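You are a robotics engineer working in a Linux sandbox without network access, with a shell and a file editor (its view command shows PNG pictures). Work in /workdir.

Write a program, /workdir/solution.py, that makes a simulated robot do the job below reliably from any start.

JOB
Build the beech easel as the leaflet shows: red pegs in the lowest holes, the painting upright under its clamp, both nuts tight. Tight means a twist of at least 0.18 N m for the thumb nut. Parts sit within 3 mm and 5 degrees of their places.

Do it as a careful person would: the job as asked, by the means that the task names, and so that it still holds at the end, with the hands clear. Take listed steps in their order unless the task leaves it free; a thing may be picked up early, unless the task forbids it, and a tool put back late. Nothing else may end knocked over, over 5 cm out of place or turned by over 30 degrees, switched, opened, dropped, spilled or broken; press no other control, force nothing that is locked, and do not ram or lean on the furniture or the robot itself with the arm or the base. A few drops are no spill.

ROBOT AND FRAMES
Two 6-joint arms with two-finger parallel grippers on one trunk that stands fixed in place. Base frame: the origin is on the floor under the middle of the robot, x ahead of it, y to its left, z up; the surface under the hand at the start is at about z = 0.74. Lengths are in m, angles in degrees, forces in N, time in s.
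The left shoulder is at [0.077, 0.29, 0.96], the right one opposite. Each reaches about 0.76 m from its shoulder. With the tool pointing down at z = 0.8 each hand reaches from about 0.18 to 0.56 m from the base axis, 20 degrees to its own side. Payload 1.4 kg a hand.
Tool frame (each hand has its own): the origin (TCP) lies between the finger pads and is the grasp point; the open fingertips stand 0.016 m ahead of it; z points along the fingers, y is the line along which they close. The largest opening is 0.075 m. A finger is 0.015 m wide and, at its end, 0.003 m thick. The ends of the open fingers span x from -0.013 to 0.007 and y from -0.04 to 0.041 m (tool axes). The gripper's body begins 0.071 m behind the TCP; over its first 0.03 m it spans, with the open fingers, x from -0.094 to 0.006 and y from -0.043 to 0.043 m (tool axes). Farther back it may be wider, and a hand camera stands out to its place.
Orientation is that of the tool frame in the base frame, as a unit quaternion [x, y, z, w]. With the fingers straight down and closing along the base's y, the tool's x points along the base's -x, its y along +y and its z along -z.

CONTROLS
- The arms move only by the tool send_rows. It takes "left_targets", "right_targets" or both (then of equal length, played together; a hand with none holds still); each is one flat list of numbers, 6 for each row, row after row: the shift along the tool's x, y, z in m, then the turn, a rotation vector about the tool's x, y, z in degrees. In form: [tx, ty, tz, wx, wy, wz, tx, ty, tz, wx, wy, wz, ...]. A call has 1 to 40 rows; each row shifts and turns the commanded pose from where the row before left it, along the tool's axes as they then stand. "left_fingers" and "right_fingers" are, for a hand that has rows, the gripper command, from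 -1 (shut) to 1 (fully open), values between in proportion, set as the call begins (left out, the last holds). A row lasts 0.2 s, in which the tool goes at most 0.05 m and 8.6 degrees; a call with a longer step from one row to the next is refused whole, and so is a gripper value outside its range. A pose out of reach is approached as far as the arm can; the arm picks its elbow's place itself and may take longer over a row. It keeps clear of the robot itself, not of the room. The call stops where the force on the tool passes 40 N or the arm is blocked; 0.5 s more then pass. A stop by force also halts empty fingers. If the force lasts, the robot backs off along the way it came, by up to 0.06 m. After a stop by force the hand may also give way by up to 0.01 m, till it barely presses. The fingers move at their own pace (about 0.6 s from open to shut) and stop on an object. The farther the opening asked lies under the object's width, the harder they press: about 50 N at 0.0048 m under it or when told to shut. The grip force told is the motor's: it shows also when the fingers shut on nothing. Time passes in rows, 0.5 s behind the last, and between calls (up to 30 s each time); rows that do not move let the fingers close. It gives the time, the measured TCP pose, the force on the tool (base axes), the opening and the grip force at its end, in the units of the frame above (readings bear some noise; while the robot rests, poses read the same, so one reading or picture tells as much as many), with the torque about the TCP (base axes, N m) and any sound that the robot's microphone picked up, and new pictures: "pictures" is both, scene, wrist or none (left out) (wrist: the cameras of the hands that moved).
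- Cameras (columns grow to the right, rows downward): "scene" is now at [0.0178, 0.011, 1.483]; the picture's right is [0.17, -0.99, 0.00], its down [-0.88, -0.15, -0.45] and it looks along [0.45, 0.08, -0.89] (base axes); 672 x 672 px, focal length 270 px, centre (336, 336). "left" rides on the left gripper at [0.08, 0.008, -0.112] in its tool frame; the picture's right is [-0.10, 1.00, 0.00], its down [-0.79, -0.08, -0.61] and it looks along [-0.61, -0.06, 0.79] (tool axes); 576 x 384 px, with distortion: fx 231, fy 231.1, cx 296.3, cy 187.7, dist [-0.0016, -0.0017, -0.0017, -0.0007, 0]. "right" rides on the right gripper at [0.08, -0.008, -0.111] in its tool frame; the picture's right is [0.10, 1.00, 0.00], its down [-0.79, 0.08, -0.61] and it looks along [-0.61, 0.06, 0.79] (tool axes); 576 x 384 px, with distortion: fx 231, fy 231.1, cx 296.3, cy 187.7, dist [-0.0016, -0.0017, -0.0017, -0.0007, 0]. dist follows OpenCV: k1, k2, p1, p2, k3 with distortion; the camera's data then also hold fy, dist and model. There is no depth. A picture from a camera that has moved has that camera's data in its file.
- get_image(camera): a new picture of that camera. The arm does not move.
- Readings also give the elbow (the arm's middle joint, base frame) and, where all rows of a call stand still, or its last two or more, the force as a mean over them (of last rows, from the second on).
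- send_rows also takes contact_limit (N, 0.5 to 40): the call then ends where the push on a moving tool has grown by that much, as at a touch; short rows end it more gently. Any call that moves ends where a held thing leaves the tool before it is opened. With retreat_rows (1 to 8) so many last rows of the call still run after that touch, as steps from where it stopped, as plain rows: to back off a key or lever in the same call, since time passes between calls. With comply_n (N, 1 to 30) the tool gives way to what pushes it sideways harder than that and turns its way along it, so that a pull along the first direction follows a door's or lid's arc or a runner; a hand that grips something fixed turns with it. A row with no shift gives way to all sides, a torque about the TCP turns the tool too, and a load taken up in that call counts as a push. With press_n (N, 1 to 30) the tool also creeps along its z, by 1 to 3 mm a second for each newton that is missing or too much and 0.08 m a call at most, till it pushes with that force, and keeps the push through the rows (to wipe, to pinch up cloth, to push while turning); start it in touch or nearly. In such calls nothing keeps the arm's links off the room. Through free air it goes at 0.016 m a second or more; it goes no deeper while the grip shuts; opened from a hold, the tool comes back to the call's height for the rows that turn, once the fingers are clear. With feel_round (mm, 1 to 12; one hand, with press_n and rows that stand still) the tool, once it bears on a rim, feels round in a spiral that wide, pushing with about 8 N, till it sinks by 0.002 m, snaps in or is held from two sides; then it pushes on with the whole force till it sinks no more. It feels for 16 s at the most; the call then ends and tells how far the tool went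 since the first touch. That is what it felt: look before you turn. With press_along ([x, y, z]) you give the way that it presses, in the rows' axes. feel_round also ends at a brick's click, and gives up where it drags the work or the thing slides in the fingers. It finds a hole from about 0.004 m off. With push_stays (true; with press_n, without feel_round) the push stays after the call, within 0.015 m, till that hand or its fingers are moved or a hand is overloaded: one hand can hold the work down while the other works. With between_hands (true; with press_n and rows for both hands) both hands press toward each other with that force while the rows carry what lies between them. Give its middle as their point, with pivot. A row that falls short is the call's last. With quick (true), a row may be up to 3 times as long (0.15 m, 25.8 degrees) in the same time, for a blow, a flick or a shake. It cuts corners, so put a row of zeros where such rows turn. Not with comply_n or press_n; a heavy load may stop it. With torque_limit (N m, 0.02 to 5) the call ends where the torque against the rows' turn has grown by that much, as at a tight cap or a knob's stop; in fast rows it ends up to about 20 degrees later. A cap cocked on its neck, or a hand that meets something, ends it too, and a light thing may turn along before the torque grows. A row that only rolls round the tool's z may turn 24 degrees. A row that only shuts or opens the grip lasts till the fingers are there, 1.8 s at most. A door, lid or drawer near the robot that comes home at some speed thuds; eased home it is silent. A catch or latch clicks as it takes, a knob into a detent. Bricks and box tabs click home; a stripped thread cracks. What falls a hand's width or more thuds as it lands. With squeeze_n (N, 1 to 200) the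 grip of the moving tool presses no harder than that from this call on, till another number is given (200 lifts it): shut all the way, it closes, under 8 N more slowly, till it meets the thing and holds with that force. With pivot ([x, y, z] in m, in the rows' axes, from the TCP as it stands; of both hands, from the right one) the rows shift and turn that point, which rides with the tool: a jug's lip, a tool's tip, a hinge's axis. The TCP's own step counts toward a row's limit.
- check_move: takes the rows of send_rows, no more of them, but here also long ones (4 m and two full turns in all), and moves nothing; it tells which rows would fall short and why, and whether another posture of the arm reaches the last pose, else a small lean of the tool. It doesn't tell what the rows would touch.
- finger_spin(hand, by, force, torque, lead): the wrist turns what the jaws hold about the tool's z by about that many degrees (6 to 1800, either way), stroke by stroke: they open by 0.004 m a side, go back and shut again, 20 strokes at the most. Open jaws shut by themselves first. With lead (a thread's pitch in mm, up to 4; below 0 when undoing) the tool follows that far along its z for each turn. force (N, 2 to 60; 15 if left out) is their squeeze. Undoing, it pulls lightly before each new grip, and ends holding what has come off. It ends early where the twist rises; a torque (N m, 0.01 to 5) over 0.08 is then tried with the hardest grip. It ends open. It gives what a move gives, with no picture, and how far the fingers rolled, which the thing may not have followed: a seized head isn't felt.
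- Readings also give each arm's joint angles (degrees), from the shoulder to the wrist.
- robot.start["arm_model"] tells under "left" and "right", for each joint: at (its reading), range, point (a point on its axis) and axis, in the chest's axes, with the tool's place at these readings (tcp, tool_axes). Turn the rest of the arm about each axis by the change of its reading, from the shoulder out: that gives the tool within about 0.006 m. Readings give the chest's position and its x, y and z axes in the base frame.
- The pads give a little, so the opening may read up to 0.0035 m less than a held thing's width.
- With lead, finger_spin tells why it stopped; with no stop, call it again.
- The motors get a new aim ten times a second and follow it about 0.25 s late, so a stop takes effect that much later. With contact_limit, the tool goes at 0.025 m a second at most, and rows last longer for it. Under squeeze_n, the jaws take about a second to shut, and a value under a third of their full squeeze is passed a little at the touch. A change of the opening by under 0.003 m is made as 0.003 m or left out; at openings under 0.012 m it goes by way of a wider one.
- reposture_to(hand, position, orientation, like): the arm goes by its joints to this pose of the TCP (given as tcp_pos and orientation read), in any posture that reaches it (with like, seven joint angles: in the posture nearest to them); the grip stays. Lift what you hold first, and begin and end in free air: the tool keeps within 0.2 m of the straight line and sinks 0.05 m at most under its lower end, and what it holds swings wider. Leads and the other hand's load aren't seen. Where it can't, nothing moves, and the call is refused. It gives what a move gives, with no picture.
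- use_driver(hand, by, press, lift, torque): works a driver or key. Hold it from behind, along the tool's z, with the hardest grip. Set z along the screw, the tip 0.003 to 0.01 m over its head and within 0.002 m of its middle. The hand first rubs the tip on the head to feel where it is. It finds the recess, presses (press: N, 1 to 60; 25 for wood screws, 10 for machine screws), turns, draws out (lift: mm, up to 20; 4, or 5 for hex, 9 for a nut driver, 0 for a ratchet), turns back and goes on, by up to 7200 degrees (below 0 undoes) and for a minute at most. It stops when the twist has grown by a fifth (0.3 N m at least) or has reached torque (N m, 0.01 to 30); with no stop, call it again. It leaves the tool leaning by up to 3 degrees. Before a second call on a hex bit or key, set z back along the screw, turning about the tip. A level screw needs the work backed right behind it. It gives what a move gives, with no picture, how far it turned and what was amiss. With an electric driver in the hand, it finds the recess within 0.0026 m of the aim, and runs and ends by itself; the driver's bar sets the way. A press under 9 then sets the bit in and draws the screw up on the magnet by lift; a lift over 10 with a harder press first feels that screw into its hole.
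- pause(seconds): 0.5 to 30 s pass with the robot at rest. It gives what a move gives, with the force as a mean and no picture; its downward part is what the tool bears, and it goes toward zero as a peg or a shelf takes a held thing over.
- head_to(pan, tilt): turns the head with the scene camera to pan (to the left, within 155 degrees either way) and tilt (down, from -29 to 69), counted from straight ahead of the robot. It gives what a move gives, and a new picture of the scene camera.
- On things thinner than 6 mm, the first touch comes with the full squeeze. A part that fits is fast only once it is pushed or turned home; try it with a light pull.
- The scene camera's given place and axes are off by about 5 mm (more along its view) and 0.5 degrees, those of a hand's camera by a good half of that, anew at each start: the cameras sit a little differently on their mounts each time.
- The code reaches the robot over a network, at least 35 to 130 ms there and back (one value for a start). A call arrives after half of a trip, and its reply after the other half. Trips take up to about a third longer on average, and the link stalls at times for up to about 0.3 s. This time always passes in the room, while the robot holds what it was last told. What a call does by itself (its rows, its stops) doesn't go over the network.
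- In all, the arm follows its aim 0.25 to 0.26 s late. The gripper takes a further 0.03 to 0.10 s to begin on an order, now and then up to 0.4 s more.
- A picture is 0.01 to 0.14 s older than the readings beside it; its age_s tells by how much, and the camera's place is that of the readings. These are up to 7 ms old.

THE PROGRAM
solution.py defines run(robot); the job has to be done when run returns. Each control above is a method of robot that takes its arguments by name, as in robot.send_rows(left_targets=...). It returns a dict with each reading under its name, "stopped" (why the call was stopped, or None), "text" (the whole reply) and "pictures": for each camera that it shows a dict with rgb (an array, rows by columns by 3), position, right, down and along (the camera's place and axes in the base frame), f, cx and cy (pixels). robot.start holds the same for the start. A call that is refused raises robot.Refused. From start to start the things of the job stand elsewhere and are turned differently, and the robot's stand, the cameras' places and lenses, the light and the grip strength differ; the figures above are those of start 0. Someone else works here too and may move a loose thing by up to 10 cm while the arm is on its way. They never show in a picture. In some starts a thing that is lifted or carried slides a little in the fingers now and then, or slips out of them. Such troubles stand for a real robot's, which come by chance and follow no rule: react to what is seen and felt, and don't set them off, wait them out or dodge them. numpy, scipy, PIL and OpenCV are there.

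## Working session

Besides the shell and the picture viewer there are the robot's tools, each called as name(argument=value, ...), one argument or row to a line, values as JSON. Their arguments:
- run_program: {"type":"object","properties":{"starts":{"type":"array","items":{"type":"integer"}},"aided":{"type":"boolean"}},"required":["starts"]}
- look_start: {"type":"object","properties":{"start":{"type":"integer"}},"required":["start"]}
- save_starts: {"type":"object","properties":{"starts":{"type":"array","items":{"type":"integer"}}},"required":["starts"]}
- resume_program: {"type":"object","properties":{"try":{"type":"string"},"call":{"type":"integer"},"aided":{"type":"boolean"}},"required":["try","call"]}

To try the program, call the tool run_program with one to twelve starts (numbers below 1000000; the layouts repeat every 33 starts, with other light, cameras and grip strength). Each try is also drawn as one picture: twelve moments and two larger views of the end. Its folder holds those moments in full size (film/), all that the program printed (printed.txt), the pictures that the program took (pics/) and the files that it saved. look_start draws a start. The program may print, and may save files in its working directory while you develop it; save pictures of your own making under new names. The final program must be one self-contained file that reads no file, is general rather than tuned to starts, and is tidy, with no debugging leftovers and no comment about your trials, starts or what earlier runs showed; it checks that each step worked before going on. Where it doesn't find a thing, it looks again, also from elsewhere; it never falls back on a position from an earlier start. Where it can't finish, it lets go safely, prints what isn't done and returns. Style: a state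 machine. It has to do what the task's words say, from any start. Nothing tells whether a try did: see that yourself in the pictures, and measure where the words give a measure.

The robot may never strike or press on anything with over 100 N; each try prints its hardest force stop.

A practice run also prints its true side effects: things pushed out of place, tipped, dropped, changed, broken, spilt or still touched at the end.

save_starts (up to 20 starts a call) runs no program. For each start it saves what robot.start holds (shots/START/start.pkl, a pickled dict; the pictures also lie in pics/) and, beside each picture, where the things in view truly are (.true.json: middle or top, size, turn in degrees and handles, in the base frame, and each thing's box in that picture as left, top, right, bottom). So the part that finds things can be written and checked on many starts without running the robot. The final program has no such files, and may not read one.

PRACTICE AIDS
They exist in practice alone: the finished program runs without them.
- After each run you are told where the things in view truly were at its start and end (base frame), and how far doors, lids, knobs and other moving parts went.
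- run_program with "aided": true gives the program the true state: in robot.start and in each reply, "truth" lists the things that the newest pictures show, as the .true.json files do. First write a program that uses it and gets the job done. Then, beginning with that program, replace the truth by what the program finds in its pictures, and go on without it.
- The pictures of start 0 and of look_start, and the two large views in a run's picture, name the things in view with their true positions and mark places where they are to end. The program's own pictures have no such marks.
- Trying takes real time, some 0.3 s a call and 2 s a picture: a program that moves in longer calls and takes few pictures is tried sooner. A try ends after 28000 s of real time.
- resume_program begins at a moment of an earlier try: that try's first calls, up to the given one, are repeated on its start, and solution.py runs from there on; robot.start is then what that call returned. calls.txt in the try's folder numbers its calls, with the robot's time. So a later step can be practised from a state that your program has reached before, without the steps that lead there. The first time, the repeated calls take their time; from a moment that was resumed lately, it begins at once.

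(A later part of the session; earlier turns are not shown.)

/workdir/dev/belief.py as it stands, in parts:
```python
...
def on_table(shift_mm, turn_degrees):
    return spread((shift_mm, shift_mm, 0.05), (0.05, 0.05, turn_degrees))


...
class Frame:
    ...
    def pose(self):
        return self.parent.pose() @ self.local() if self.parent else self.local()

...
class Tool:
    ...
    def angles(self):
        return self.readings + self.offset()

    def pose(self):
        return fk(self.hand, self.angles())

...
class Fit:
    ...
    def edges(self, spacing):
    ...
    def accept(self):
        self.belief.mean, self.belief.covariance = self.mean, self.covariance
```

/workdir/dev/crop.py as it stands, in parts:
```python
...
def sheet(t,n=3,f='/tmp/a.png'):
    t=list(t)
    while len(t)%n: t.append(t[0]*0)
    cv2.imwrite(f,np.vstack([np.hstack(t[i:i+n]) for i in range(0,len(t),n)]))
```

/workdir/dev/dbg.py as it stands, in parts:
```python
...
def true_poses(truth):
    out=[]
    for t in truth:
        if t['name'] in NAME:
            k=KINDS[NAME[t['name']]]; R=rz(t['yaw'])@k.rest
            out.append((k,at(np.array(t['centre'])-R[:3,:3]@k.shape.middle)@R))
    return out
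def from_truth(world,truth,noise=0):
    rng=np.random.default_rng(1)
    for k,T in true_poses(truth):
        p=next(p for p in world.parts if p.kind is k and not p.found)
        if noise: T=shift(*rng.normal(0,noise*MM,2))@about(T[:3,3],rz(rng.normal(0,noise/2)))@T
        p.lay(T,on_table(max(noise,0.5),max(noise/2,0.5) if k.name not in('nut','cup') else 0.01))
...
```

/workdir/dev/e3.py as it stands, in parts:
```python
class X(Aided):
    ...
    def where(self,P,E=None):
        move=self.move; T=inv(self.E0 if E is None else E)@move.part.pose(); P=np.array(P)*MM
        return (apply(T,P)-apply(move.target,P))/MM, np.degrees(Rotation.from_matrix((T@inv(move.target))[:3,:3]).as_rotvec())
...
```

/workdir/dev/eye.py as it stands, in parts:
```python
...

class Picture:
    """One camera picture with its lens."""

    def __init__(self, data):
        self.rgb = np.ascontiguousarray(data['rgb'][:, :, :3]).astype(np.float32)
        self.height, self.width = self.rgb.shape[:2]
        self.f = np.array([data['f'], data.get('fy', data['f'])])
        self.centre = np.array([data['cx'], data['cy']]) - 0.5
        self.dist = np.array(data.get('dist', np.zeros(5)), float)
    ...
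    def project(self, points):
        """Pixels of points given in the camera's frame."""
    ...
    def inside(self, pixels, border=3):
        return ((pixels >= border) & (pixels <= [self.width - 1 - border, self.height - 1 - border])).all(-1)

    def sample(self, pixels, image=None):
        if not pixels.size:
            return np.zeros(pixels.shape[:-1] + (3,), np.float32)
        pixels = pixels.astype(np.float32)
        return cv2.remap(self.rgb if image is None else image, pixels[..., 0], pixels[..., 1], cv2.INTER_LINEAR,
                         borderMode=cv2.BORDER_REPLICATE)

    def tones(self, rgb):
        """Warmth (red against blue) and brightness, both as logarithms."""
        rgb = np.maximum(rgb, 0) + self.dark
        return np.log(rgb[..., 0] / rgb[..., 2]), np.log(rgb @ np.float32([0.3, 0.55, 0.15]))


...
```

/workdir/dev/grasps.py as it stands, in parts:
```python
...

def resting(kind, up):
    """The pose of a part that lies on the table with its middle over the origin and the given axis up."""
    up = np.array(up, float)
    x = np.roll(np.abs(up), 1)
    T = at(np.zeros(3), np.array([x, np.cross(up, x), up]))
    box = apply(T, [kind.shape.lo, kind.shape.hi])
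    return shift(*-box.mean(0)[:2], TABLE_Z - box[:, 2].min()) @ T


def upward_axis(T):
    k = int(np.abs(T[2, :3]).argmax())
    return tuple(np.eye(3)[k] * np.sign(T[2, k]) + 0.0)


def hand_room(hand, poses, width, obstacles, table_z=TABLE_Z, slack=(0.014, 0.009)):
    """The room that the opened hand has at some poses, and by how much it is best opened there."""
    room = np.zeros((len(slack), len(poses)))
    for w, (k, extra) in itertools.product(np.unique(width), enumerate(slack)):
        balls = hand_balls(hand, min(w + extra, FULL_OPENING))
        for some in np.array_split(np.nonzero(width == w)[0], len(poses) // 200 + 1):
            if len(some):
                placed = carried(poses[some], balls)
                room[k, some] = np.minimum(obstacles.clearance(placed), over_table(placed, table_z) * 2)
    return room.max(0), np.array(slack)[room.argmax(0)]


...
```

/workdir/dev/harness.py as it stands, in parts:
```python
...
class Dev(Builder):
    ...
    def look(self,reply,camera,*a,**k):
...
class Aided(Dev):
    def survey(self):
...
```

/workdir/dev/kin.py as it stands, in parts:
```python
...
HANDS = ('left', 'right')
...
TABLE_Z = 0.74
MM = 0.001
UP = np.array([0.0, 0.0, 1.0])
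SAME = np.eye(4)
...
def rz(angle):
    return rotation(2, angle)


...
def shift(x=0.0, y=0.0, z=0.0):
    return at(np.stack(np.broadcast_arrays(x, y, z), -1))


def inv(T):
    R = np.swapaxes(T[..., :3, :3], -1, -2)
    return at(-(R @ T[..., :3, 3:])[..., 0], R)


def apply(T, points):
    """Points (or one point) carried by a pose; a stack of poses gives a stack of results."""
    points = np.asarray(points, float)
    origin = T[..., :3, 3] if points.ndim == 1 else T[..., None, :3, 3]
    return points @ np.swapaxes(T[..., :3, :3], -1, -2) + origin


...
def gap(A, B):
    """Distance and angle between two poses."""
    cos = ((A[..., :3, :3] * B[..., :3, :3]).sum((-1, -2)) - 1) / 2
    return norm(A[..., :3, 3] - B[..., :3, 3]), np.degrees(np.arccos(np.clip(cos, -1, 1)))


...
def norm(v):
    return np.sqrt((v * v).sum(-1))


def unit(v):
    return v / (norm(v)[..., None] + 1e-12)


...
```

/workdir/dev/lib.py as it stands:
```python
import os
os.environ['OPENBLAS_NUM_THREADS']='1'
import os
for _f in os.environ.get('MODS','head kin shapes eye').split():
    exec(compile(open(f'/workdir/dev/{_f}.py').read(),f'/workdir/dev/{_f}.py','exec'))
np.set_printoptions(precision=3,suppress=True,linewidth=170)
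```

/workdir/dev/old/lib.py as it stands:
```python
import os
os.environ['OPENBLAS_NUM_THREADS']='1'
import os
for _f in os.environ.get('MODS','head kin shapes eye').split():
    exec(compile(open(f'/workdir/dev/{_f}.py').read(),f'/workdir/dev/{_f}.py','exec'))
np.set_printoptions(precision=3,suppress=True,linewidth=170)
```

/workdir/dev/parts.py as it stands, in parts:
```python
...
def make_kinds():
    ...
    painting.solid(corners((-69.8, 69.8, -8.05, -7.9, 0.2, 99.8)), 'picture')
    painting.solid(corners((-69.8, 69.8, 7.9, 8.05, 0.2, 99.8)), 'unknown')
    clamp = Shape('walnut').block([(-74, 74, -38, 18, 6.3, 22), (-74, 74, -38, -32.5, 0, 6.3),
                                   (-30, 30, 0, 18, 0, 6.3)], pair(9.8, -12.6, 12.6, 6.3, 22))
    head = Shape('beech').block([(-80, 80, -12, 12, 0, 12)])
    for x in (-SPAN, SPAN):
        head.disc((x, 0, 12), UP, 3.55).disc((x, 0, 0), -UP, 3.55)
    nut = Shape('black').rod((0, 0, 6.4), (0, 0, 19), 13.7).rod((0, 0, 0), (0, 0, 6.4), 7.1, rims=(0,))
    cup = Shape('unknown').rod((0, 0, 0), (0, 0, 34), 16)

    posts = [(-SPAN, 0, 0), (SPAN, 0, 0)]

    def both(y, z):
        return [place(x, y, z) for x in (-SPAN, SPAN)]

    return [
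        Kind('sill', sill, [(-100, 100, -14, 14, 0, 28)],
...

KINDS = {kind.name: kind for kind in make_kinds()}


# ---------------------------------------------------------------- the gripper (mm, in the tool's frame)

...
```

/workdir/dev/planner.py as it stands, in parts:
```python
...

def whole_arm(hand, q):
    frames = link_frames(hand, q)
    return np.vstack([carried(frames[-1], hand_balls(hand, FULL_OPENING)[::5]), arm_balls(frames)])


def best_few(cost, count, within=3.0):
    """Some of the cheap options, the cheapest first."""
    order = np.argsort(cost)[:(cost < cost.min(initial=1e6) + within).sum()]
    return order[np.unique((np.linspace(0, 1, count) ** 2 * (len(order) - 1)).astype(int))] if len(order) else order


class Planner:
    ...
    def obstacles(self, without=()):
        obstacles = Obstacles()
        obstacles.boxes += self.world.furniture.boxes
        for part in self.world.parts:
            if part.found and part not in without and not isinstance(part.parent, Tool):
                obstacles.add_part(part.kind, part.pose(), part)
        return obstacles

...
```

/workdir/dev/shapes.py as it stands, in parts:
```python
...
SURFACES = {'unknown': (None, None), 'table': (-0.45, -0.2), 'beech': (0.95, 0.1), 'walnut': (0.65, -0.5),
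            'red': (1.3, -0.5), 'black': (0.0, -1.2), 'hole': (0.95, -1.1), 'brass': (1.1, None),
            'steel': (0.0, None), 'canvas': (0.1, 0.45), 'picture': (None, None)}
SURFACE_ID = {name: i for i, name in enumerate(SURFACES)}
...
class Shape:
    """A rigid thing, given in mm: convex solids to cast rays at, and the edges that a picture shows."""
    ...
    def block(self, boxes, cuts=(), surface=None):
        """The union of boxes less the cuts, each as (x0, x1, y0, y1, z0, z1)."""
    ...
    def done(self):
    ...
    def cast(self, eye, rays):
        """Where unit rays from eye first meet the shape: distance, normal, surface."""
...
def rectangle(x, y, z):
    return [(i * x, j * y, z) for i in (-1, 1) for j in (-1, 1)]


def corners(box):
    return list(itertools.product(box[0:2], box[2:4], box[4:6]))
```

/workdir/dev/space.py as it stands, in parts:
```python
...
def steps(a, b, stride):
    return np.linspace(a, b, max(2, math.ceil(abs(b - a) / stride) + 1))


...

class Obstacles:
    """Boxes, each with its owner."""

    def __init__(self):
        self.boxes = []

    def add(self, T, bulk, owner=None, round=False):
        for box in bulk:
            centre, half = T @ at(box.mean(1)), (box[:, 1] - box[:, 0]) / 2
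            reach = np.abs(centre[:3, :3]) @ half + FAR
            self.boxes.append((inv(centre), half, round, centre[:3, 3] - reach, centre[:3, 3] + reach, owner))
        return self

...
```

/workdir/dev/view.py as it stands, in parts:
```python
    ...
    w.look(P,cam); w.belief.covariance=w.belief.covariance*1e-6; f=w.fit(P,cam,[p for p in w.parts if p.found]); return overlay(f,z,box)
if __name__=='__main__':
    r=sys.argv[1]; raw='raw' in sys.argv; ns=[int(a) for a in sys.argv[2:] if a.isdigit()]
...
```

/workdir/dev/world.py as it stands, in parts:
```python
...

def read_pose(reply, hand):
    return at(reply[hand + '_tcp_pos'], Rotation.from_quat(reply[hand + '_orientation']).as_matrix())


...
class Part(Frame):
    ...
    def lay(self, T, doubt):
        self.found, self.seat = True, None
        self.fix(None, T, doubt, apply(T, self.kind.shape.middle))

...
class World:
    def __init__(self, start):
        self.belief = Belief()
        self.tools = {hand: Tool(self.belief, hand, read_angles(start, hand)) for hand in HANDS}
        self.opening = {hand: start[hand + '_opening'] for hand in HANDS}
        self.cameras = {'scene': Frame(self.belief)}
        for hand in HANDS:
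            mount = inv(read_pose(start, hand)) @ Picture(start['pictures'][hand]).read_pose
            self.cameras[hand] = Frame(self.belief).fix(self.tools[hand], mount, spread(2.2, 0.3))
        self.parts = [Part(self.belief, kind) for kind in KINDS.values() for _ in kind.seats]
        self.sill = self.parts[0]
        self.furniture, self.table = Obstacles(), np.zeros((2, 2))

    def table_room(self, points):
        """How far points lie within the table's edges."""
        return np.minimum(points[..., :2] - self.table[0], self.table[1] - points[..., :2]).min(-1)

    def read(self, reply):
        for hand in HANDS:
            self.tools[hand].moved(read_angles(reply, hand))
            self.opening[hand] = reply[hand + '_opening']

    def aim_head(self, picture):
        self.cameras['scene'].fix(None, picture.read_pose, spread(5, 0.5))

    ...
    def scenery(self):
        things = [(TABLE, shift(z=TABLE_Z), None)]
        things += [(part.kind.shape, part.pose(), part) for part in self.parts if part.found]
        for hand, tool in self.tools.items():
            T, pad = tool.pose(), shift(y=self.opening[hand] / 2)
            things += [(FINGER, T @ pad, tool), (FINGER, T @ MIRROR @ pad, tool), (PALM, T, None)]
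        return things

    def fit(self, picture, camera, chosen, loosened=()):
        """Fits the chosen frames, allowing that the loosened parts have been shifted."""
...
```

View /tmp/a.png

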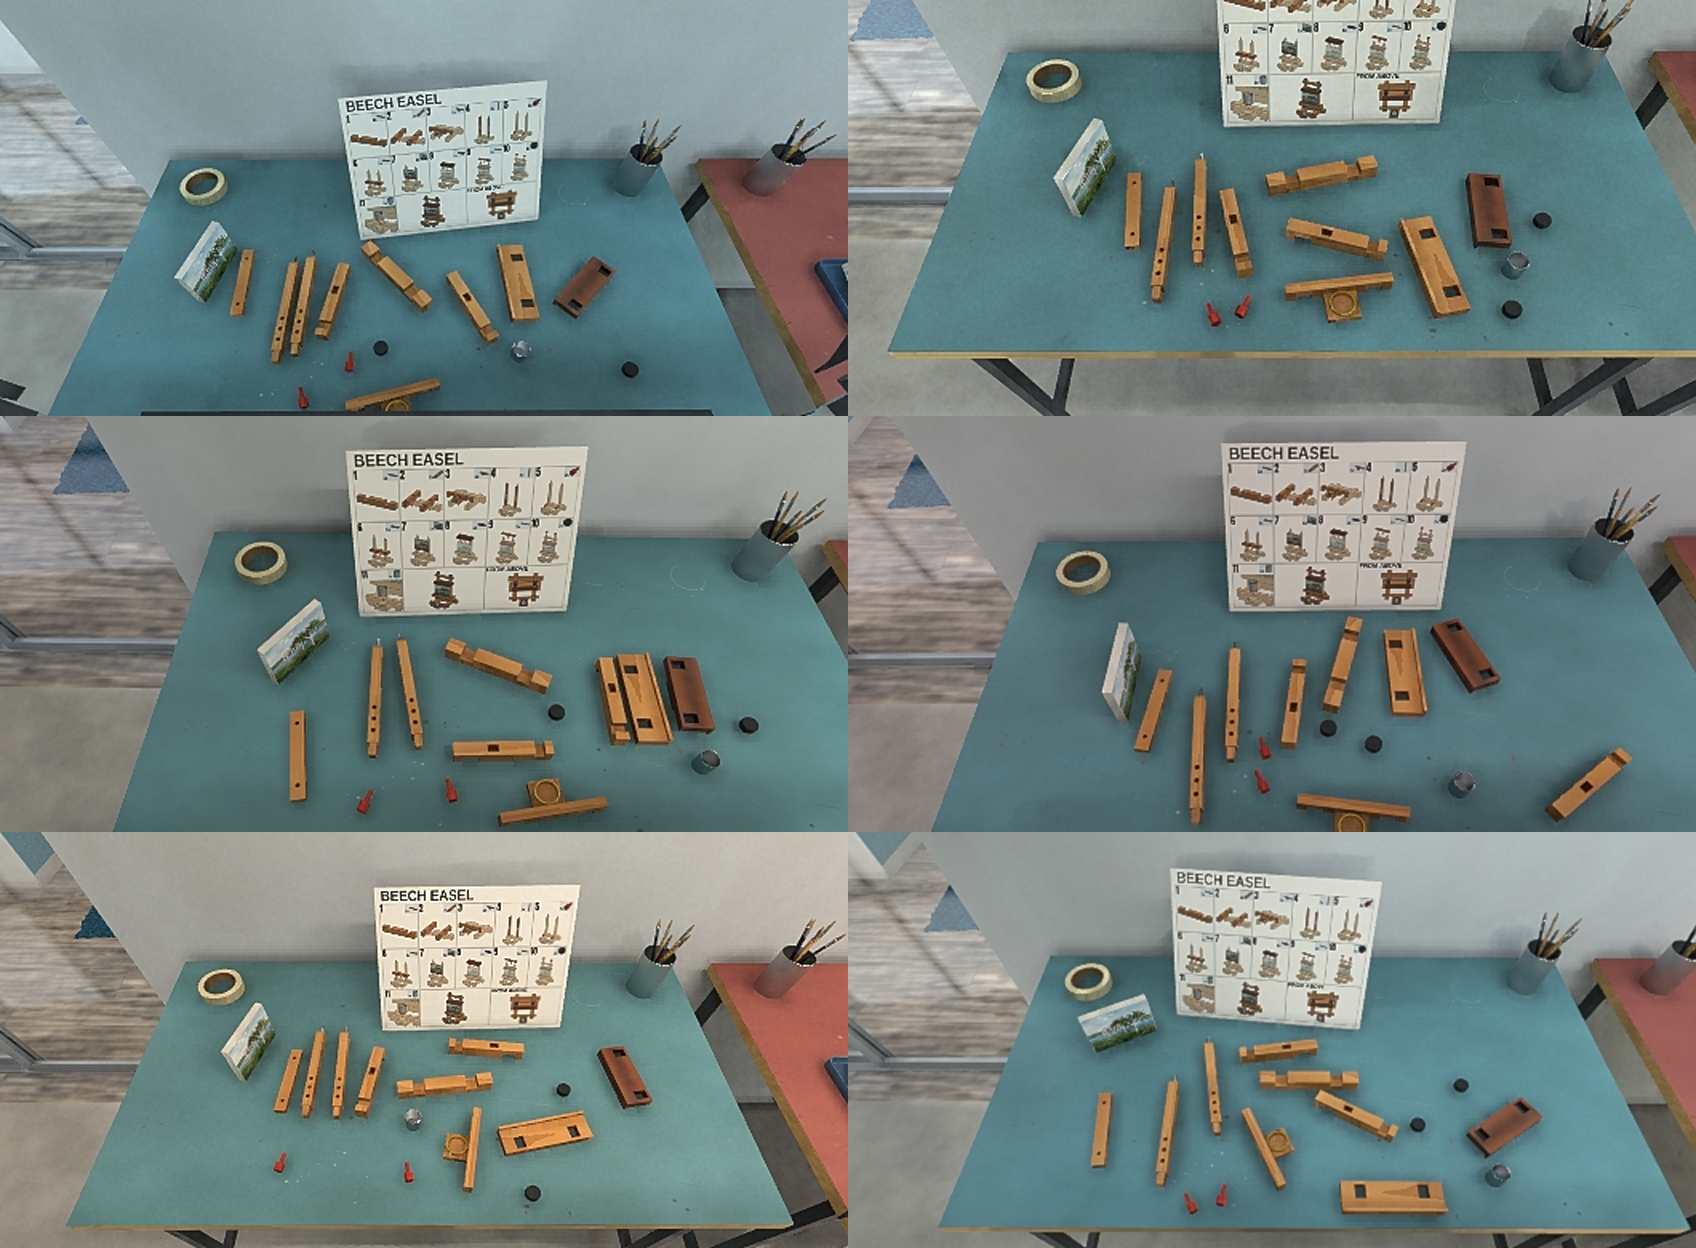

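View /tmp/b.png

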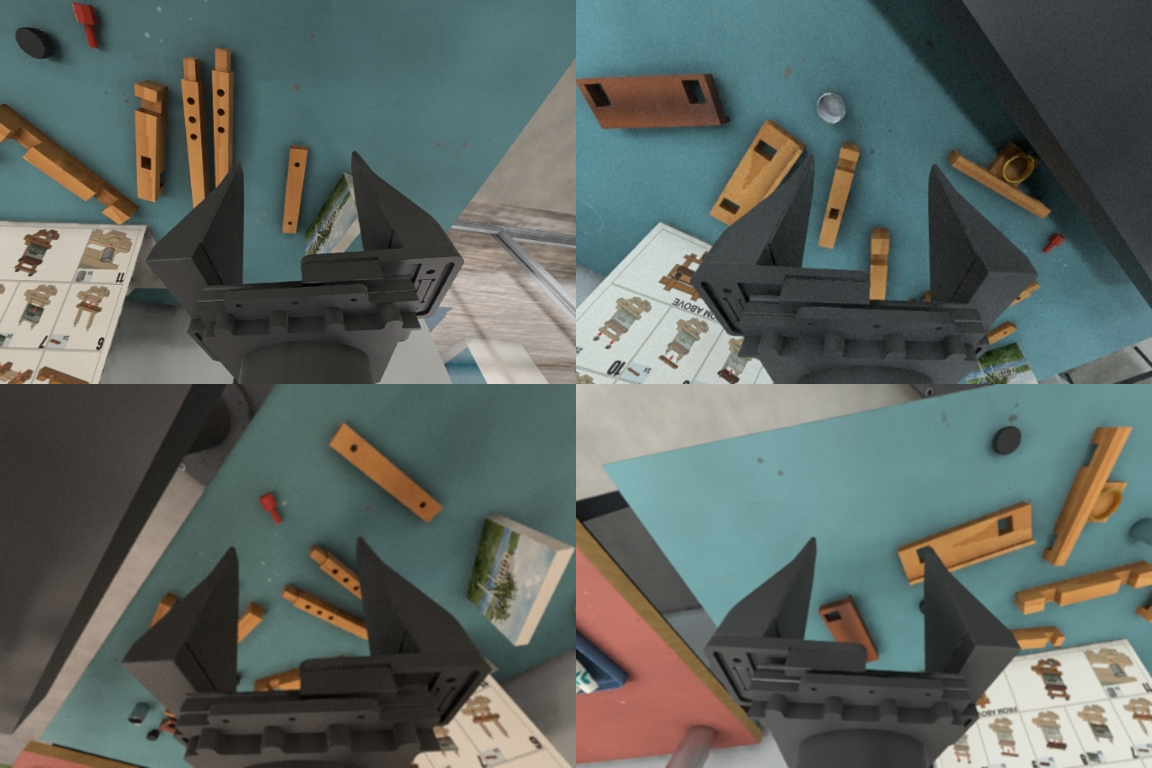

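```bash
cd /workdir/dev; cat > t_col.py <<'E'
import os; os.environ['MODS']='head kin shapes parts eye belief space world dbg'
from lib import *
import pickle,collections
def unpack(p):
    p=dict(p); p['rgb']=cv2.imdecode(p['rgb'],1); return p
S=collections.defaultdict(list)
for s in (1,2,6,9,11,19,21,32):
    L=pickle.load(open(f'/workdir/runs/029_start{s}/survey.pkl','rb'))
    st=dict(L[0][1]); st['pictures']={c:unpack(p) for c,_,p in L[:3]}
    w=World(st); from_truth(w,L[3][1]['truth'])
    for h in HANDS: w.fit(Picture(st['pictures'][h]),h,[w.tools[h]]).accept()
    for cam,r,p in L[3:]:
        w.read(r); P=Picture(unpack(p))
        if cam=='scene': w.aim_head(P)
        sup=w.look(P,cam); sup=w.look(P,cam)
        if np.median(list(sup.values()))<0.55: print(s,cam,'bad',np.round(list(sup.values()),2)); continue
        C=w.cameras[cam].pose(); eye=C[:3,3]
        x,y=np.meshgrid(np.arange(0.2,0.8,0.0025),np.arange(-0.55,0.55,0.0025),indexing='ij')
        pts=np.stack([x,y,x*0+TABLE_Z],-1); px=P.project(apply(inv(C),pts.reshape(-1,3))).reshape(*x.shape,2)
        ok=P.inside(px); rgb=P.sample(px)+P.dark
        F=np.stack([np.log(rgb[...,0]/rgb[...,2]),np.log(rgb[...,0]/rgb[...,1]),np.log(rgb@np.float32([.3,.55,.15]))],-1)
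        th=w.scenery(); d,n,su,ow=[a.reshape(x.shape+a.shape[1:]) for a in cast([t[:2] for t in th],eye,unit(pts.reshape(-1,3)-eye))]
        ref=np.median(F[ok&(ow==0)&(F[...,0]<-0.1)],0)
        if cam=='scene': print(s,'table',ref)
        for k,t in enumerate(th):
            if not isinstance(t[2],Part) and k: continue
            for name,i in SURFACE_ID.items():
                for top in (0,1):
                    m=ok&(ow==k)&(su==i)&((n[...,2]>0.8)==top)
                    m=cv2.erode(m.astype(np.uint8),np.ones((2,2) if cam=='scene' else (3,3),np.uint8))>0
                    if m.sum()>3: S[name+('' if name!='unknown' else t[2].kind.name),top,cam=='scene'].append((F[m]-ref)[:300])
for k in sorted(S):
    a=np.vstack(S[k]); print(k,len(a),*[np.percentile(a[:,i],[5,50,95]).round(2) for i in range(3)])
E
time python3 t_col.py
```

```text
1 scene bad [0.56 0.53 0.54 0.43 0.42 0.56 0.51 0.53 0.45 0.6  0.76 0.59 0.88 0.92]
2 table [-0.394 -0.356  4.78 ]
6 table [-0.407 -0.336  4.404]
9 table [-0.323 -0.318  4.697]
11 table [-0.349 -0.301  4.659]
19 table [-0.346 -0.322  4.693]
21 table [-0.243 -0.278  4.897]
32 table [-0.413 -0.361  4.846]
('beech', 0, False) 22092 [0.95 1.17 1.35] [0.56 0.65 0.73] [-0.89 -0.45 -0.2 ]
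('beech', 0, True) 8097 [0.7  1.11 1.69] [0.44 0.64 0.84] [-0.88 -0.36 -0.01]
('beech', 1, False) 33626 [1.07 1.18 1.27] [0.61 0.66 0.71] [-0.07  0.2   0.34]
('beech', 1, True) 16800 [0.85 1.15 1.28] [0.53 0.65 0.71] [-0.08  0.19  0.32]
('black', 0, False) 238 [0.08 0.22 0.31] [0.08 0.22 0.29] [-1.67 -1.35 -1.11]
('black', 0, True) 193 [-0.12  0.02  0.2 ] [-0.11  0.02  0.18] [-1.63 -1.21 -0.52]
('black', 1, False) 1497 [0.3  0.34 0.37] [0.28 0.32 0.35] [-0.94 -0.79 -0.54]
('black', 1, True) 993 [0.06 0.31 0.36] [0.06 0.29 0.34] [-0.9  -0.78 -0.56]
('brass', 0, False) 44 [1.47 1.74 1.93] [0.57 0.7  0.78] [-0.45 -0.34 -0.15]
('brass', 0, True) 9 [1.23 1.37 1.48] [0.6  0.65 0.7 ] [-0.22 -0.17  0.04]
('canvas', 0, False) 1010 [0.36 0.46 0.48] [0.28 0.33 0.34] [-0.01  0.31  0.39]
('canvas', 0, True) 728 [0.32 0.42 0.5 ] [0.25 0.31 0.35] [0.05 0.27 0.44]
('canvas', 1, False) 1063 [0.43 0.45 0.46] [0.33 0.35 0.36] [0.35 0.58 0.68]
('canvas', 1, True) 2081 [0.36 0.44 0.48] [0.29 0.34 0.37] [0.37 0.52 0.63]
('hole', 1, True) 161 [1.26 1.79 2.35] [0.69 0.85 1.32] [-1.22 -0.47 -0.08]
('picture', 0, False) 2574 [0.14 0.59 0.8 ] [0.05 0.17 0.3 ] [-0.94 -0.29  0.38]
('picture', 0, True) 2100 [0.23 0.41 0.7 ] [0.06 0.18 0.31] [-0.82 -0.18  0.49]
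('red', 0, False) 458 [1.17 1.44 1.63] [1.05 1.24 1.37] [-1.09 -0.51 -0.28]
('red', 0, True) 222 [0.64 1.21 1.56] [0.62 1.06 1.34] [-0.93 -0.41 -0.22]
('red', 1, False) 22 [1.29 1.44 1.52] [1.14 1.25 1.3 ] [-0.22 -0.17 -0.11]
('red', 1, True) 178 [0.75 1.34 1.55] [0.69 1.17 1.33] [-0.45 -0.29 -0.18]
('table', 1, False) 9600 [-0.01  0.4   0.45] [-0.01  0.33  0.36] [-0.2   0.17  0.49]
('table', 1, True) 2100 [0.01 0.4  0.47] [0.   0.33 0.37] [-0.87 -0.04  0.28]
('unknowncup', 0, False) 1283 [-0.09 -0.04  0.07] [-0.08 -0.03  0.06] [-0.72 -0.48 -0.26]
('unknowncup', 0, True) 559 [-0.1  -0.03  0.15] [-0.09 -0.03  0.14] [-0.63 -0.51 -0.22]
('unknowncup', 1, False) 1361 [0.26 0.3  0.33] [0.26 0.29 0.31] [-0.89 -0.26  0.26]
('unknowncup', 1, True) 799 [0.19 0.29 0.33] [0.18 0.29 0.31] [-0.51 -0.14  0.23]
('unknowndipper rail', 1, False) 1605 [1.13 1.21 1.86] [0.64 0.67 0.79] [-0.44 -0.11  0.14]
('unknowndipper rail', 1, True) 951 [1.14 1.21 1.69] [0.64 0.67 0.77] [-0.37 -0.06  0.07]
('unknownpainting', 0, False) 57 [0.44 0.45 0.47] [0.31 0.33 0.34] [0.13 0.2  0.26]
('walnut', 0, False) 1102 [0.67 0.91 1.11] [0.51 0.67 0.79] [-1.55 -0.97 -0.68]
('walnut', 0, True) 1823 [0.28 0.87 1.33] [0.23 0.64 0.92] [-1.55 -1.   -0.55]
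('walnut', 1, False) 2720 [0.89 1.02 1.17] [0.67 0.74 0.81] [-0.51 -0.34 -0.17]
('walnut', 1, True) 2100 [0.79 0.99 1.13] [0.61 0.73 0.79] [-0.42 -0.27 -0.11]
real	0m51.745s
user	0m50.626s
sys	0m0.793s
```

```bash
cd /workdir/dev; cat > finder.py <<'E'


# ---------------------------------------------------------------- finding things on the table
# Looks: red against blue, red against green and brightness (logarithms, counted from the table's own),
# then how much the colour and the brightness vary. The first row is for top faces, the second for sides.

LOOKS_OF = {'table': [(0, 0, -0.1, 0.13, 0.7)] * 2,
            'beech': [(1.17, 0.66, 0.2, 0.22, 0.2), (1.12, 0.64, -0.55, 0.35, 0.45)],
            'walnut': [(1.0, 0.73, -0.3, 0.2, 0.2), (0.85, 0.63, -1.05, 0.35, 0.4)],
            'red': [(1.35, 1.18, -0.3, 0.25, 0.3), (1.3, 1.12, -0.5, 0.3, 0.35)],
            'black': [(0.32, 0.3, -0.8, 0.12, 0.2), (0.13, 0.12, -1.3, 0.16, 0.3)],
            'hole': [(1.4, 0.75, -0.8, 0.6, 0.5)] * 2,
            'brass': [(1.45, 0.68, -0.2, 0.4, 0.4)] * 2,
            'steel': [(0.29, 0.28, -0.15, 0.12, 0.38), (0, 0, -0.48, 0.13, 0.22)],
            'canvas': [(0.44, 0.34, 0.53, 0.12, 0.22), (0.44, 0.32, 0.25, 0.13, 0.25)],
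            'picture': [(0.5, 0.17, -0.2, 0.22, 0.6)] * 2,
            'unknown': [(0.7, 0.45, 0.0, 0.45, 0.4)] * 2}


def ways_up(kind):
    """The axes that may point up when a part lies on the table, the usual one first."""
    size = kind.shape.hi - kind.shape.lo
    axes = [tuple(np.eye(3)[k] * s + 0.0) for k in (2, 0, 1) for s in (1, -1) if size[k] < 0.105]
    kept = [upward_axis(kind.rest)]
    for up in axes:
        if (np.abs(kind.spins[:, :3, :3] @ up - np.array(kept)[:, None]).max(-1) > 0.01).all():
            kept.append(up)
    return kept


@functools.cache
def probes_of(name, up):
    """Points on the top faces of a lying part, their surfaces, and points on the table around it."""
    kind, T = KINDS[name], resting(KINDS[name], up)
    line = np.arange(-kind.shape.radius - 0.008, kind.shape.radius + 0.008, MM)
    floor = np.stack(np.broadcast_arrays(line[:, None], line, TABLE_Z), -1)
    eye = np.array([0, 0, 20.0])
    distance, _, surface, owner = cast([(kind.shape, T)], eye, unit(floor.reshape(-1, 3) - eye))
    inside = (owner == 0).reshape(floor.shape[:2]).astype(np.uint8)
    within, beyond = [cv2.distanceTransform(mask, cv2.DIST_L2, 5).ravel() for mask in (inside, 1 - inside)]
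    random = np.random.default_rng(0)
    top, around = [random.permutation(np.nonzero(mask)[0])[:count]
                   for mask, count in ((within > 2, 64), (np.abs(beyond - 5) < 1, 40))]
    points = floor.reshape(-1, 3).copy()
    points[top, 2] = eye[2] - distance[top]
    return points[top], surface[top], points[around]


class TopView:
    """A picture laid flat on the table's plane; what known things hide is left out."""

    def __init__(self, picture, camera, things, balls, table):
        self.eye = eye = camera[:3, 3]
        self.rays = unit(MAP - eye)
        seen = apply(inv(camera), MAP)
        pixels = picture.project(seen)
        self.in_view = picture.inside(pixels) & (seen[..., 2] > 0.3 * norm(seen))
        hidden = np.zeros(MAP.shape[:2], np.uint8)
        for shape, T in things:
            window, _, _, covered = self.render(shape, T)
            hidden[window] |= covered
        for ball in balls[balls[:, 2] < eye[2] - 0.1]:
            radius = (ball[3] + 0.02) * (eye[2] - TABLE_Z) / (eye[2] - ball[2]) / CELL
            cv2.circle(hidden, tuple(int(v) for v in self.cells(ball[:3])[::-1]), int(radius), 1, -1)
        self.visible = self.in_view & (cv2.dilate(hidden, np.ones((3, 3))) == 0)
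        rgb = picture.sample(pixels) + picture.dark
        tones = np.log(np.stack([rgb[..., 0] / rgb[..., 2], rgb[..., 0] / rgb[..., 1], rgb @ LUMA], -1))
        bare = tones[self.visible & (table > 0.01)]
        bare = bare[bare[:, 1] <= np.percentile(bare[:, 1], 60)] if len(bare) > 500 else tones[0]
        self.tones, self.likeness = tones - np.median(bare, 0), {}

    def cells(self, points):
        """Where points appear on the map."""
        scale = (self.eye[2] - TABLE_Z) / np.maximum(self.eye[2] - points[..., 2:], 0.01)
        return (self.eye[:2] + (points[..., :2] - self.eye[:2]) * scale - MAP[0, 0, :2]) / CELL

    def render(self, shape, T):
        """The window of the map around a thing, and in it: its surfaces, its sides, and its outline filled."""
        cells = self.cells(apply(T, corners(np.c_[shape.lo, shape.hi].ravel())))
        low, high = [np.clip(v, 0, MAP.shape[:2]).astype(int) for v in (cells.min(0) - 4, cells.max(0) + 5)]
        window = slice(low[0], high[0]), slice(low[1], high[1])
        rays = self.rays[window]
        _, normal, surface, owner = cast([(shape, T)], self.eye, rays.reshape(-1, 3))
        return window, *[a.reshape(rays.shape[:2]) for a in (surface, normal[:, 2] < 0.7, owner == 0)]

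    def like(self, surface, side=0):
        """How much each cell looks like a surface; where it is hidden, nothing speaks for or against."""
        if (surface, side) not in self.likeness:
            *mean, colour, light = LOOKS_OF[list(SURFACES)[surface]][side]
            like = np.exp(-0.5 * np.square((self.tones - np.float32(mean)) / np.float32([colour, 0.7 * colour, light])).sum(-1))
            self.likeness[surface, side] = np.where(self.visible, like, np.float32(0.35))
        return self.likeness[surface, side]

    def score(self, probes, places, count=None):
        """A quick rating of places (x, y, turn in rad) by the first so many probes."""
        def lookup(surface, points):
            cos, sin = np.cos(places[:, 2:]), np.sin(places[:, 2:])
            x, y, z = np.float32(points.T)
            scale = np.float32((self.eye[2] - TABLE_Z) / (self.eye[2] - z) / CELL)
            eye, origin = np.float32(self.eye), np.float32((self.eye - MAP[0, 0]) / CELL)
            return cv2.remap(self.like(surface), (places[:, 1:2] - eye[1] + sin * x + cos * y) * scale + origin[1],
                             (places[:, :1] - eye[0] + cos * x - sin * y) * scale + origin[0], cv2.INTER_LINEAR)

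        top, surfaces, around = [p[:count] for p in probes]
        raised = around + UP * (probes[0][:, 2].max() - TABLE_Z)
        inside = sum(lookup(s, top[surfaces == s]).sum(1) for s in np.unique(surfaces)) / len(top)
        return inside * (0.4 + 0.6 * np.maximum(*[lookup(SURFACE_ID['table'], p) for p in (around, raised)]).mean(1))

    def proposals(self, kind, up):
        """The likeliest poses of a part that lies with some axis up."""
        probes = top, surfaces, _ = probes_of(kind.name, up)
        surface, size = np.bincount(surfaces).argmax(), norm(top[:, :2]).max()
        turns = np.zeros(1) if kind.round and up[2] else steps(0, 2 * math.pi, 0.005 / size)[1:]
        cells = MAP[::2, ::2][((self.like(surface) > 0.4) & self.visible)[::2, ::2]]
        random = np.random.default_rng(0)
        cells, places = random.permutation(cells)[:2500], []
        for anchor in top[surfaces == surface][:2]:
            spot = self.eye + (cells - self.eye) * (self.eye[2] - anchor[2]) / (self.eye[2] - TABLE_Z)
            middle = spot[:, None, :2] - apply(rz(np.degrees(turns)), anchor)[:, :2]
            places.append(np.dstack([middle, np.broadcast_to(turns, middle.shape[:2])]).reshape(-1, 3))
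        places = np.float32(np.vstack(places))
        for count, kept in ((6, 20000), (None, 3000)) if len(places) else ():
            scores = np.concatenate([self.score(probes, some, count) for some in np.array_split(places, len(places) // 20000 + 1)])
            places = places[np.argsort(-scores)[:kept]]
        poses = []
        while len(places) and len(poses) < 14:
            best = places[0]
            places = places[(norm(places[:, :2] - best[:2]) > 0.6 * size) | (np.cos(places[:, 2] - best[2]) < 0.7)]
            for width in (0.003, 0.0015, 0.0007):
                tried = np.float32(np.vstack([best, best + random.normal(0, width, (80, 3)) * [1, 1, (len(turns) > 1) / size]]))
                best = tried[self.score(probes, tried).argmax()]
            poses.append(shift(*best[:2]) @ rz(math.degrees(best[2])) @ resting(kind, up))
        return poses

    def rate(self, kind, T):
        """How well a part at a pose explains the picture (0 to 1), and what share of it is in sight."""
        window, surface, side, covered = self.render(kind.shape, T)
        if covered.sum() < 10:
            return 0.0, 0.0
        like = np.zeros(covered.shape)
        for s, k in set(zip(surface[covered], side[covered])):
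            its = covered & (surface == s) & (side == k)
            like[its] = self.like(s, int(k))[window][its]
        wide, narrow = [cv2.dilate(covered.astype(np.uint8), np.ones((n, n))) > 0 for n in (7, 3)]
        ring = self.like(SURFACE_ID['table'])[window][wide & ~narrow]
        return like[covered].mean() * (0.4 + 0.6 * ring.sum() / (len(ring) + 1e-6)), self.visible[window][covered].mean()

    def cover(self, kind, T):
        window, _, _, covered = self.render(kind.shape, T)
        mask = np.zeros(MAP.shape[:2], bool)
        mask[window] = covered
        return mask


class Finder:
    """Finds the parts, the table's free top and the other things on it."""
    LIKELY = 0.3

    def __init__(self, world):
        self.world = world

    def view(self, picture, camera, without=()):
        world = self.world
        things = [(shape, T) for shape, T, frame in world.scenery()[1:] if frame not in without] + [(PLATE, SAME)]
        balls = [whole_arm(hand, world.tools[hand].angles()) for hand in HANDS if hand != camera]
        return TopView(picture, world.cameras[camera].pose(), things, np.vstack(balls), world.table)

    def check(self, picture, camera):
        """Counts as lost the loose parts whose places are in sight and do not show them."""
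        loose = [part for part in self.world.parts if part.loose()]
        view = self.view(picture, camera, loose)
        for part in loose:
            quality, in_sight = view.rate(part.kind, part.pose())
            part.found = in_sight < 0.5 or quality > 0.7 * self.LIKELY

    def find(self, picture, camera, overturned):
        """Gives the lost parts the places that explain the picture best."""
        lost = [part for part in self.world.parts if not part.found]
        view, options = self.view(picture, camera), []
        for kind in dict.fromkeys(part.kind for part in lost):
            for k, up in enumerate(ways_up(kind)[:None if overturned else 1]):
                for T in view.proposals(kind, up):
                    quality, in_sight = view.rate(kind, T)
                    if quality > self.LIKELY and in_sight > 0.55 and self.world.table_room(T[:3, 3]) > -0.1:
                        options.append((quality - 0.02 * (k > 0), kind, T))
        taken = np.zeros(MAP.shape[:2], bool)
        for quality, kind, T in sorted(options, key=lambda option: -option[0]):
            part, cover = next((part for part in lost if part.kind is kind and not part.found), None), view.cover(kind, T)
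            if part and taken[cover].mean() < 0.3:
                taken |= cover
                part.lay(T, on_table(2.5, 0 if kind.round and abs(T[2, 2]) > 0.9 else 0.15 / kind.shape.radius))
                part.quality = quality
        self.options = options

    def map_table(self, picture):
        """Takes the table's bare top as free room, and what else stands on it as obstacles."""
        world = self.world
        view = self.view(picture, 'scene', world.parts)
        free = (view.like(SURFACE_ID['table']) > 0.1) & view.visible
        for part in world.parts:
            if part.found:
                free |= cv2.dilate(view.cover(part.kind, part.pose()).astype(np.uint8), np.ones((5, 5))) > 0
        free = cv2.morphologyEx(free.astype(np.uint8), cv2.MORPH_OPEN, np.ones((3, 3)))
        labels = cv2.connectedComponents(free)[1]
        free = (labels == np.bincount(labels[world.table > 0], minlength=2)[1:].argmax() + 1).astype(np.uint8)
        free = cv2.morphologyEx(free, cv2.MORPH_CLOSE, np.ones((7, 7)))
        world.table = (cv2.distanceTransform(free, cv2.DIST_L2, 5) - cv2.distanceTransform(1 - free, cv2.DIST_L2, 5)) * CELL
        top = cv2.fillConvexPoly(np.zeros_like(free), cv2.convexHull(cv2.findNonZero(free)), 1)
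        others = cv2.morphologyEx(((free == 0) & (top > 0) & view.visible).astype(np.uint8), cv2.MORPH_OPEN, np.ones((9, 9)))
        world.furniture = Obstacles()
        for column in range(0, MAP.shape[1], 20):
            rows = np.nonzero(others[:, column:column + 20].any(1))[0]
            if len(rows):
                self.add_obstacle(view, free[:, column:column + 20].all(1), rows[0], column)

    def add_obstacle(self, view, free, row, column):
        """A stepped block from where a thing stands, as high as the strip of the table that it hides allows."""
        (near, right, _), behind = MAP[row, column], np.nonzero(free[row:])[0]
        depth = behind[0] * CELL if len(behind) else 0.4
        height = min((view.eye[2] - TABLE_Z) * depth / (near + depth - view.eye[0]), 0.28)
        boxes = [[(near + k * 0.035, near + min(depth, 0.25)), (right, right + 20 * CELL), (0, min(0.095 * (k + 1), height))]
                 for k in range(math.ceil(height / 0.095))]
        self.world.furniture.add(shift(z=TABLE_Z), np.array(boxes))
E
python3 - <<'E'
s=open('world.py').read()
s=s.replace('''def read_pose(reply, hand):''','''CELL = 0.0025
MAP = np.stack(np.broadcast_arrays(np.arange(0.1, 1.0, CELL)[:, None], np.arange(-0.8, 0.8, CELL), TABLE_Z), -1)


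def read_pose(reply, hand):''')
s=s.replace('''        self.furniture, self.table = Obstacles(), np.zeros((2, 2))
''','''        self.furniture = Obstacles()
        self.table = np.minimum(0.15 - np.abs(MAP[..., 0] - 0.48), 0.45 - np.abs(MAP[..., 1]))
''')
s=s.replace('''        """How far points lie within the table's edges."""
        return np.minimum(points[..., :2] - self.table[0], self.table[1] - points[..., :2]).min(-1)''','''        """How far points lie within the edges of the table's free top."""
        cells = np.clip(np.rint((points - MAP[0, 0])[..., :2] / CELL), 0, np.subtract(self.table.shape, 1)).astype(int)
        return self.table[cells[..., 0], cells[..., 1]]''')
open('world.py','w').write(s)
s=open('eye.py').read()
s=s.replace("class Picture:","LUMA = np.float32([0.3, 0.55, 0.15])\n\n\nclass Picture:").replace("rgb @ np.float32([0.3, 0.55, 0.15])","rgb @ LUMA")
open('eye.py','w').write(s)
s=open('parts.py').read()
s=s.replace("cup = Shape('unknown')","cup = Shape('steel')")
s+="PLATE = Shape('black').block([(-80, 165, -410, 410, 820, 890)]).done()\n"
open('parts.py','w').write(s)
s=open('planner.py').read()
a=s.index("def whole_arm"); b=s.index("def best_few")
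fn=s[a:b]; s=s[:a]+s[b:]
open('planner.py','w').write(s)
s=open('space.py').read()
s=s.replace("class Obstacles:",fn+"class Obstacles:")
open('space.py','w').write(s)
s=open('grasps.py').read()
a=s.index("def resting"); b=s.index("def hand_room")
fn=s[a:b]; s=s[:a]+s[b:]
open('grasps.py','w').write(s)
s=open('parts.py').read()
s=s.replace("KINDS = {kind.name: kind for kind in make_kinds()}\n\n\n","KINDS = {kind.name: kind for kind in make_kinds()}\n\n\n"+fn)
open('parts.py','w').write(s)
E
cat > t_find.py <<'E'
import os; os.environ['MODS']='head kin shapes parts eye belief space world finder dbg'
from lib import *
import pickle,time,sys
from crop import sheet
def unpack(p):
    p=dict(p); p['rgb']=cv2.imdecode(p['rgb'],1); return p
def errors(w,truth):
    out=[]
    for p in w.parts:
        c=[T for k,T in true_poses(truth) if k is p.kind]
        if not p.found: out.append('%s LOST'%p.kind.name); continue
        if not c: continue
        T=min(c,key=lambda T:norm(apply(T,p.kind.shape.middle)-p.middle()))
        d=norm(apply(T,p.kind.shape.middle)-p.middle())*1000; a=gap(T@p.kind.spins,p.pose())[1].min()
        out.append('%s %.2f%s'%(p.kind.name[:4],p.quality,'' if d<16 and a<8 else ' BAD(%.0f,%.0f)'%(d,a)))
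    return ' '.join(out)
def survey(s):
    L=pickle.load(open(f'/workdir/runs/029_start{s}/survey.pkl','rb'))
    st=dict(L[0][1]); st['pictures']={c:unpack(p) for c,_,p in L[:3]}
    w=World(st); F=Finder(w)
    for h in HANDS: w.fit(Picture(st['pictures'][h]),h,[w.tools[h]]).accept()
    cam,r,p=L[3]; w.read(r); P=Picture(unpack(p)); w.aim_head(P)
    F.find(P,cam,False); sup=w.look(P,cam); F.map_table(P)
    return w,F,L,P,sup
if __name__=='__main__':
  T=[]
  for s in (1,2,6,9,11,19,21,32):
    t=time.time(); w,F,L,P,sup=survey(s)
    print(s,'%.1fs'%(time.time()-t),errors(w,L[3][1]['truth']),'| sup',np.round(np.percentile(list(sup.values()),[0,50]),2),len(w.furniture.boxes))
    im=cv2.remap(P.rgb,*P.project(apply(inv(w.cameras['scene'].pose()),MAP)).astype(np.float32).transpose(2,0,1),cv2.INTER_LINEAR).astype(np.uint8)[:,:,::-1].copy()
    im[np.abs(w.table)<0.003]=(0,0,255)
    for into,half,*_ in w.furniture.boxes:
        c=inv(into)[:2,3]; a,b=[tuple(((c+k*half[:2]-MAP[0,0,:2])/CELL).astype(int)[::-1].tolist()) for k in (-1,1)]; cv2.rectangle(im,a,b,(255,0,255),1)
    T.append(im[::-1,::-1])
  sheet(T[:6],2)
E
python3 t_find.py
```

```text
1 3.8s sill 0.40 BAD(23,0) foot 0.42 foot 0.40 dipper rail LOST upri 0.39 BAD(17,179) upri 0.38 peg LOST peg LOST ledg 0.48 pain 0.51 clam 0.54 head 0.47 nut 0.39 nut 0.33 cup LOST | sup [0.35 0.55] 35
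2 3.2s sill 0.45 foot 0.46 foot 0.41 dipp 0.44 upri 0.46 upri 0.39 BAD(16,179) peg 0.37 peg 0.37 ledg 0.54 pain 0.52 clam 0.45 head 0.51 nut 0.44 nut 0.42 cup 0.64 | sup [0.42 0.72] 43
6 3.3s sill 0.44 foot 0.44 foot 0.41 dipp 0.38 upri 0.45 BAD(29,180) upri 0.44 peg 0.38 peg 0.36 ledg 0.39 pain 0.52 clam 0.48 head 0.62 nut 0.45 nut 0.45 cup LOST | sup [0.45 0.73] 41
9 2.8s sill 0.47 foot 0.47 foot 0.40 dipper rail LOST upri 0.43 upri 0.30 BAD(6,179) peg 0.35 peg 0.34 ledg 0.36 pain 0.49 clam 0.48 head 0.62 nut 0.41 nut LOST cup LOST | sup [0.59 0.79] 35
11 2.7s sill 0.42 foot 0.56 foot 0.42 dipp 0.34 upri 0.48 upri 0.41 peg 0.36 peg 0.34 ledg 0.49 pain 0.59 BAD(16,1) clam 0.48 head 0.55 nut 0.49 nut 0.47 cup LOST | sup [0.58 0.85] 35
19 3.3s sill 0.38 foot 0.42 foot 0.39 dipper rail LOST upri 0.41 upri 0.38 BAD(204,133) peg 0.33 peg LOST ledg 0.39 pain 0.52 clam 0.36 head 0.49 nut 0.45 nut 0.35 cup 0.66 | sup [0.39 0.7 ] 40
21 3.1s sill 0.41 foot 0.39 foot 0.37 BAD(17,0) dipper rail LOST upri 0.36 BAD(16,0) upri 0.33 BAD(340,11) peg 0.33 peg 0.32 BAD(16,4) ledg 0.45 pain 0.49 clam 0.45 BAD(17,0) head 0.44 BAD(16,1) nut 0.49 nut 0.33 BAD(17,5) cup LOST | sup [0.44 0.7 ] 41
32 3.3s sill 0.36 foot 0.42 foot 0.39 dipper rail LOST upri 0.42 upri 0.34 BAD(176,165) peg 0.31 peg LOST ledg 0.47 pain 0.46 BAD(517,131) clam 0.53 head 0.46 nut LOST nut LOST cup LOST | sup [0.32 0.65] 38
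```

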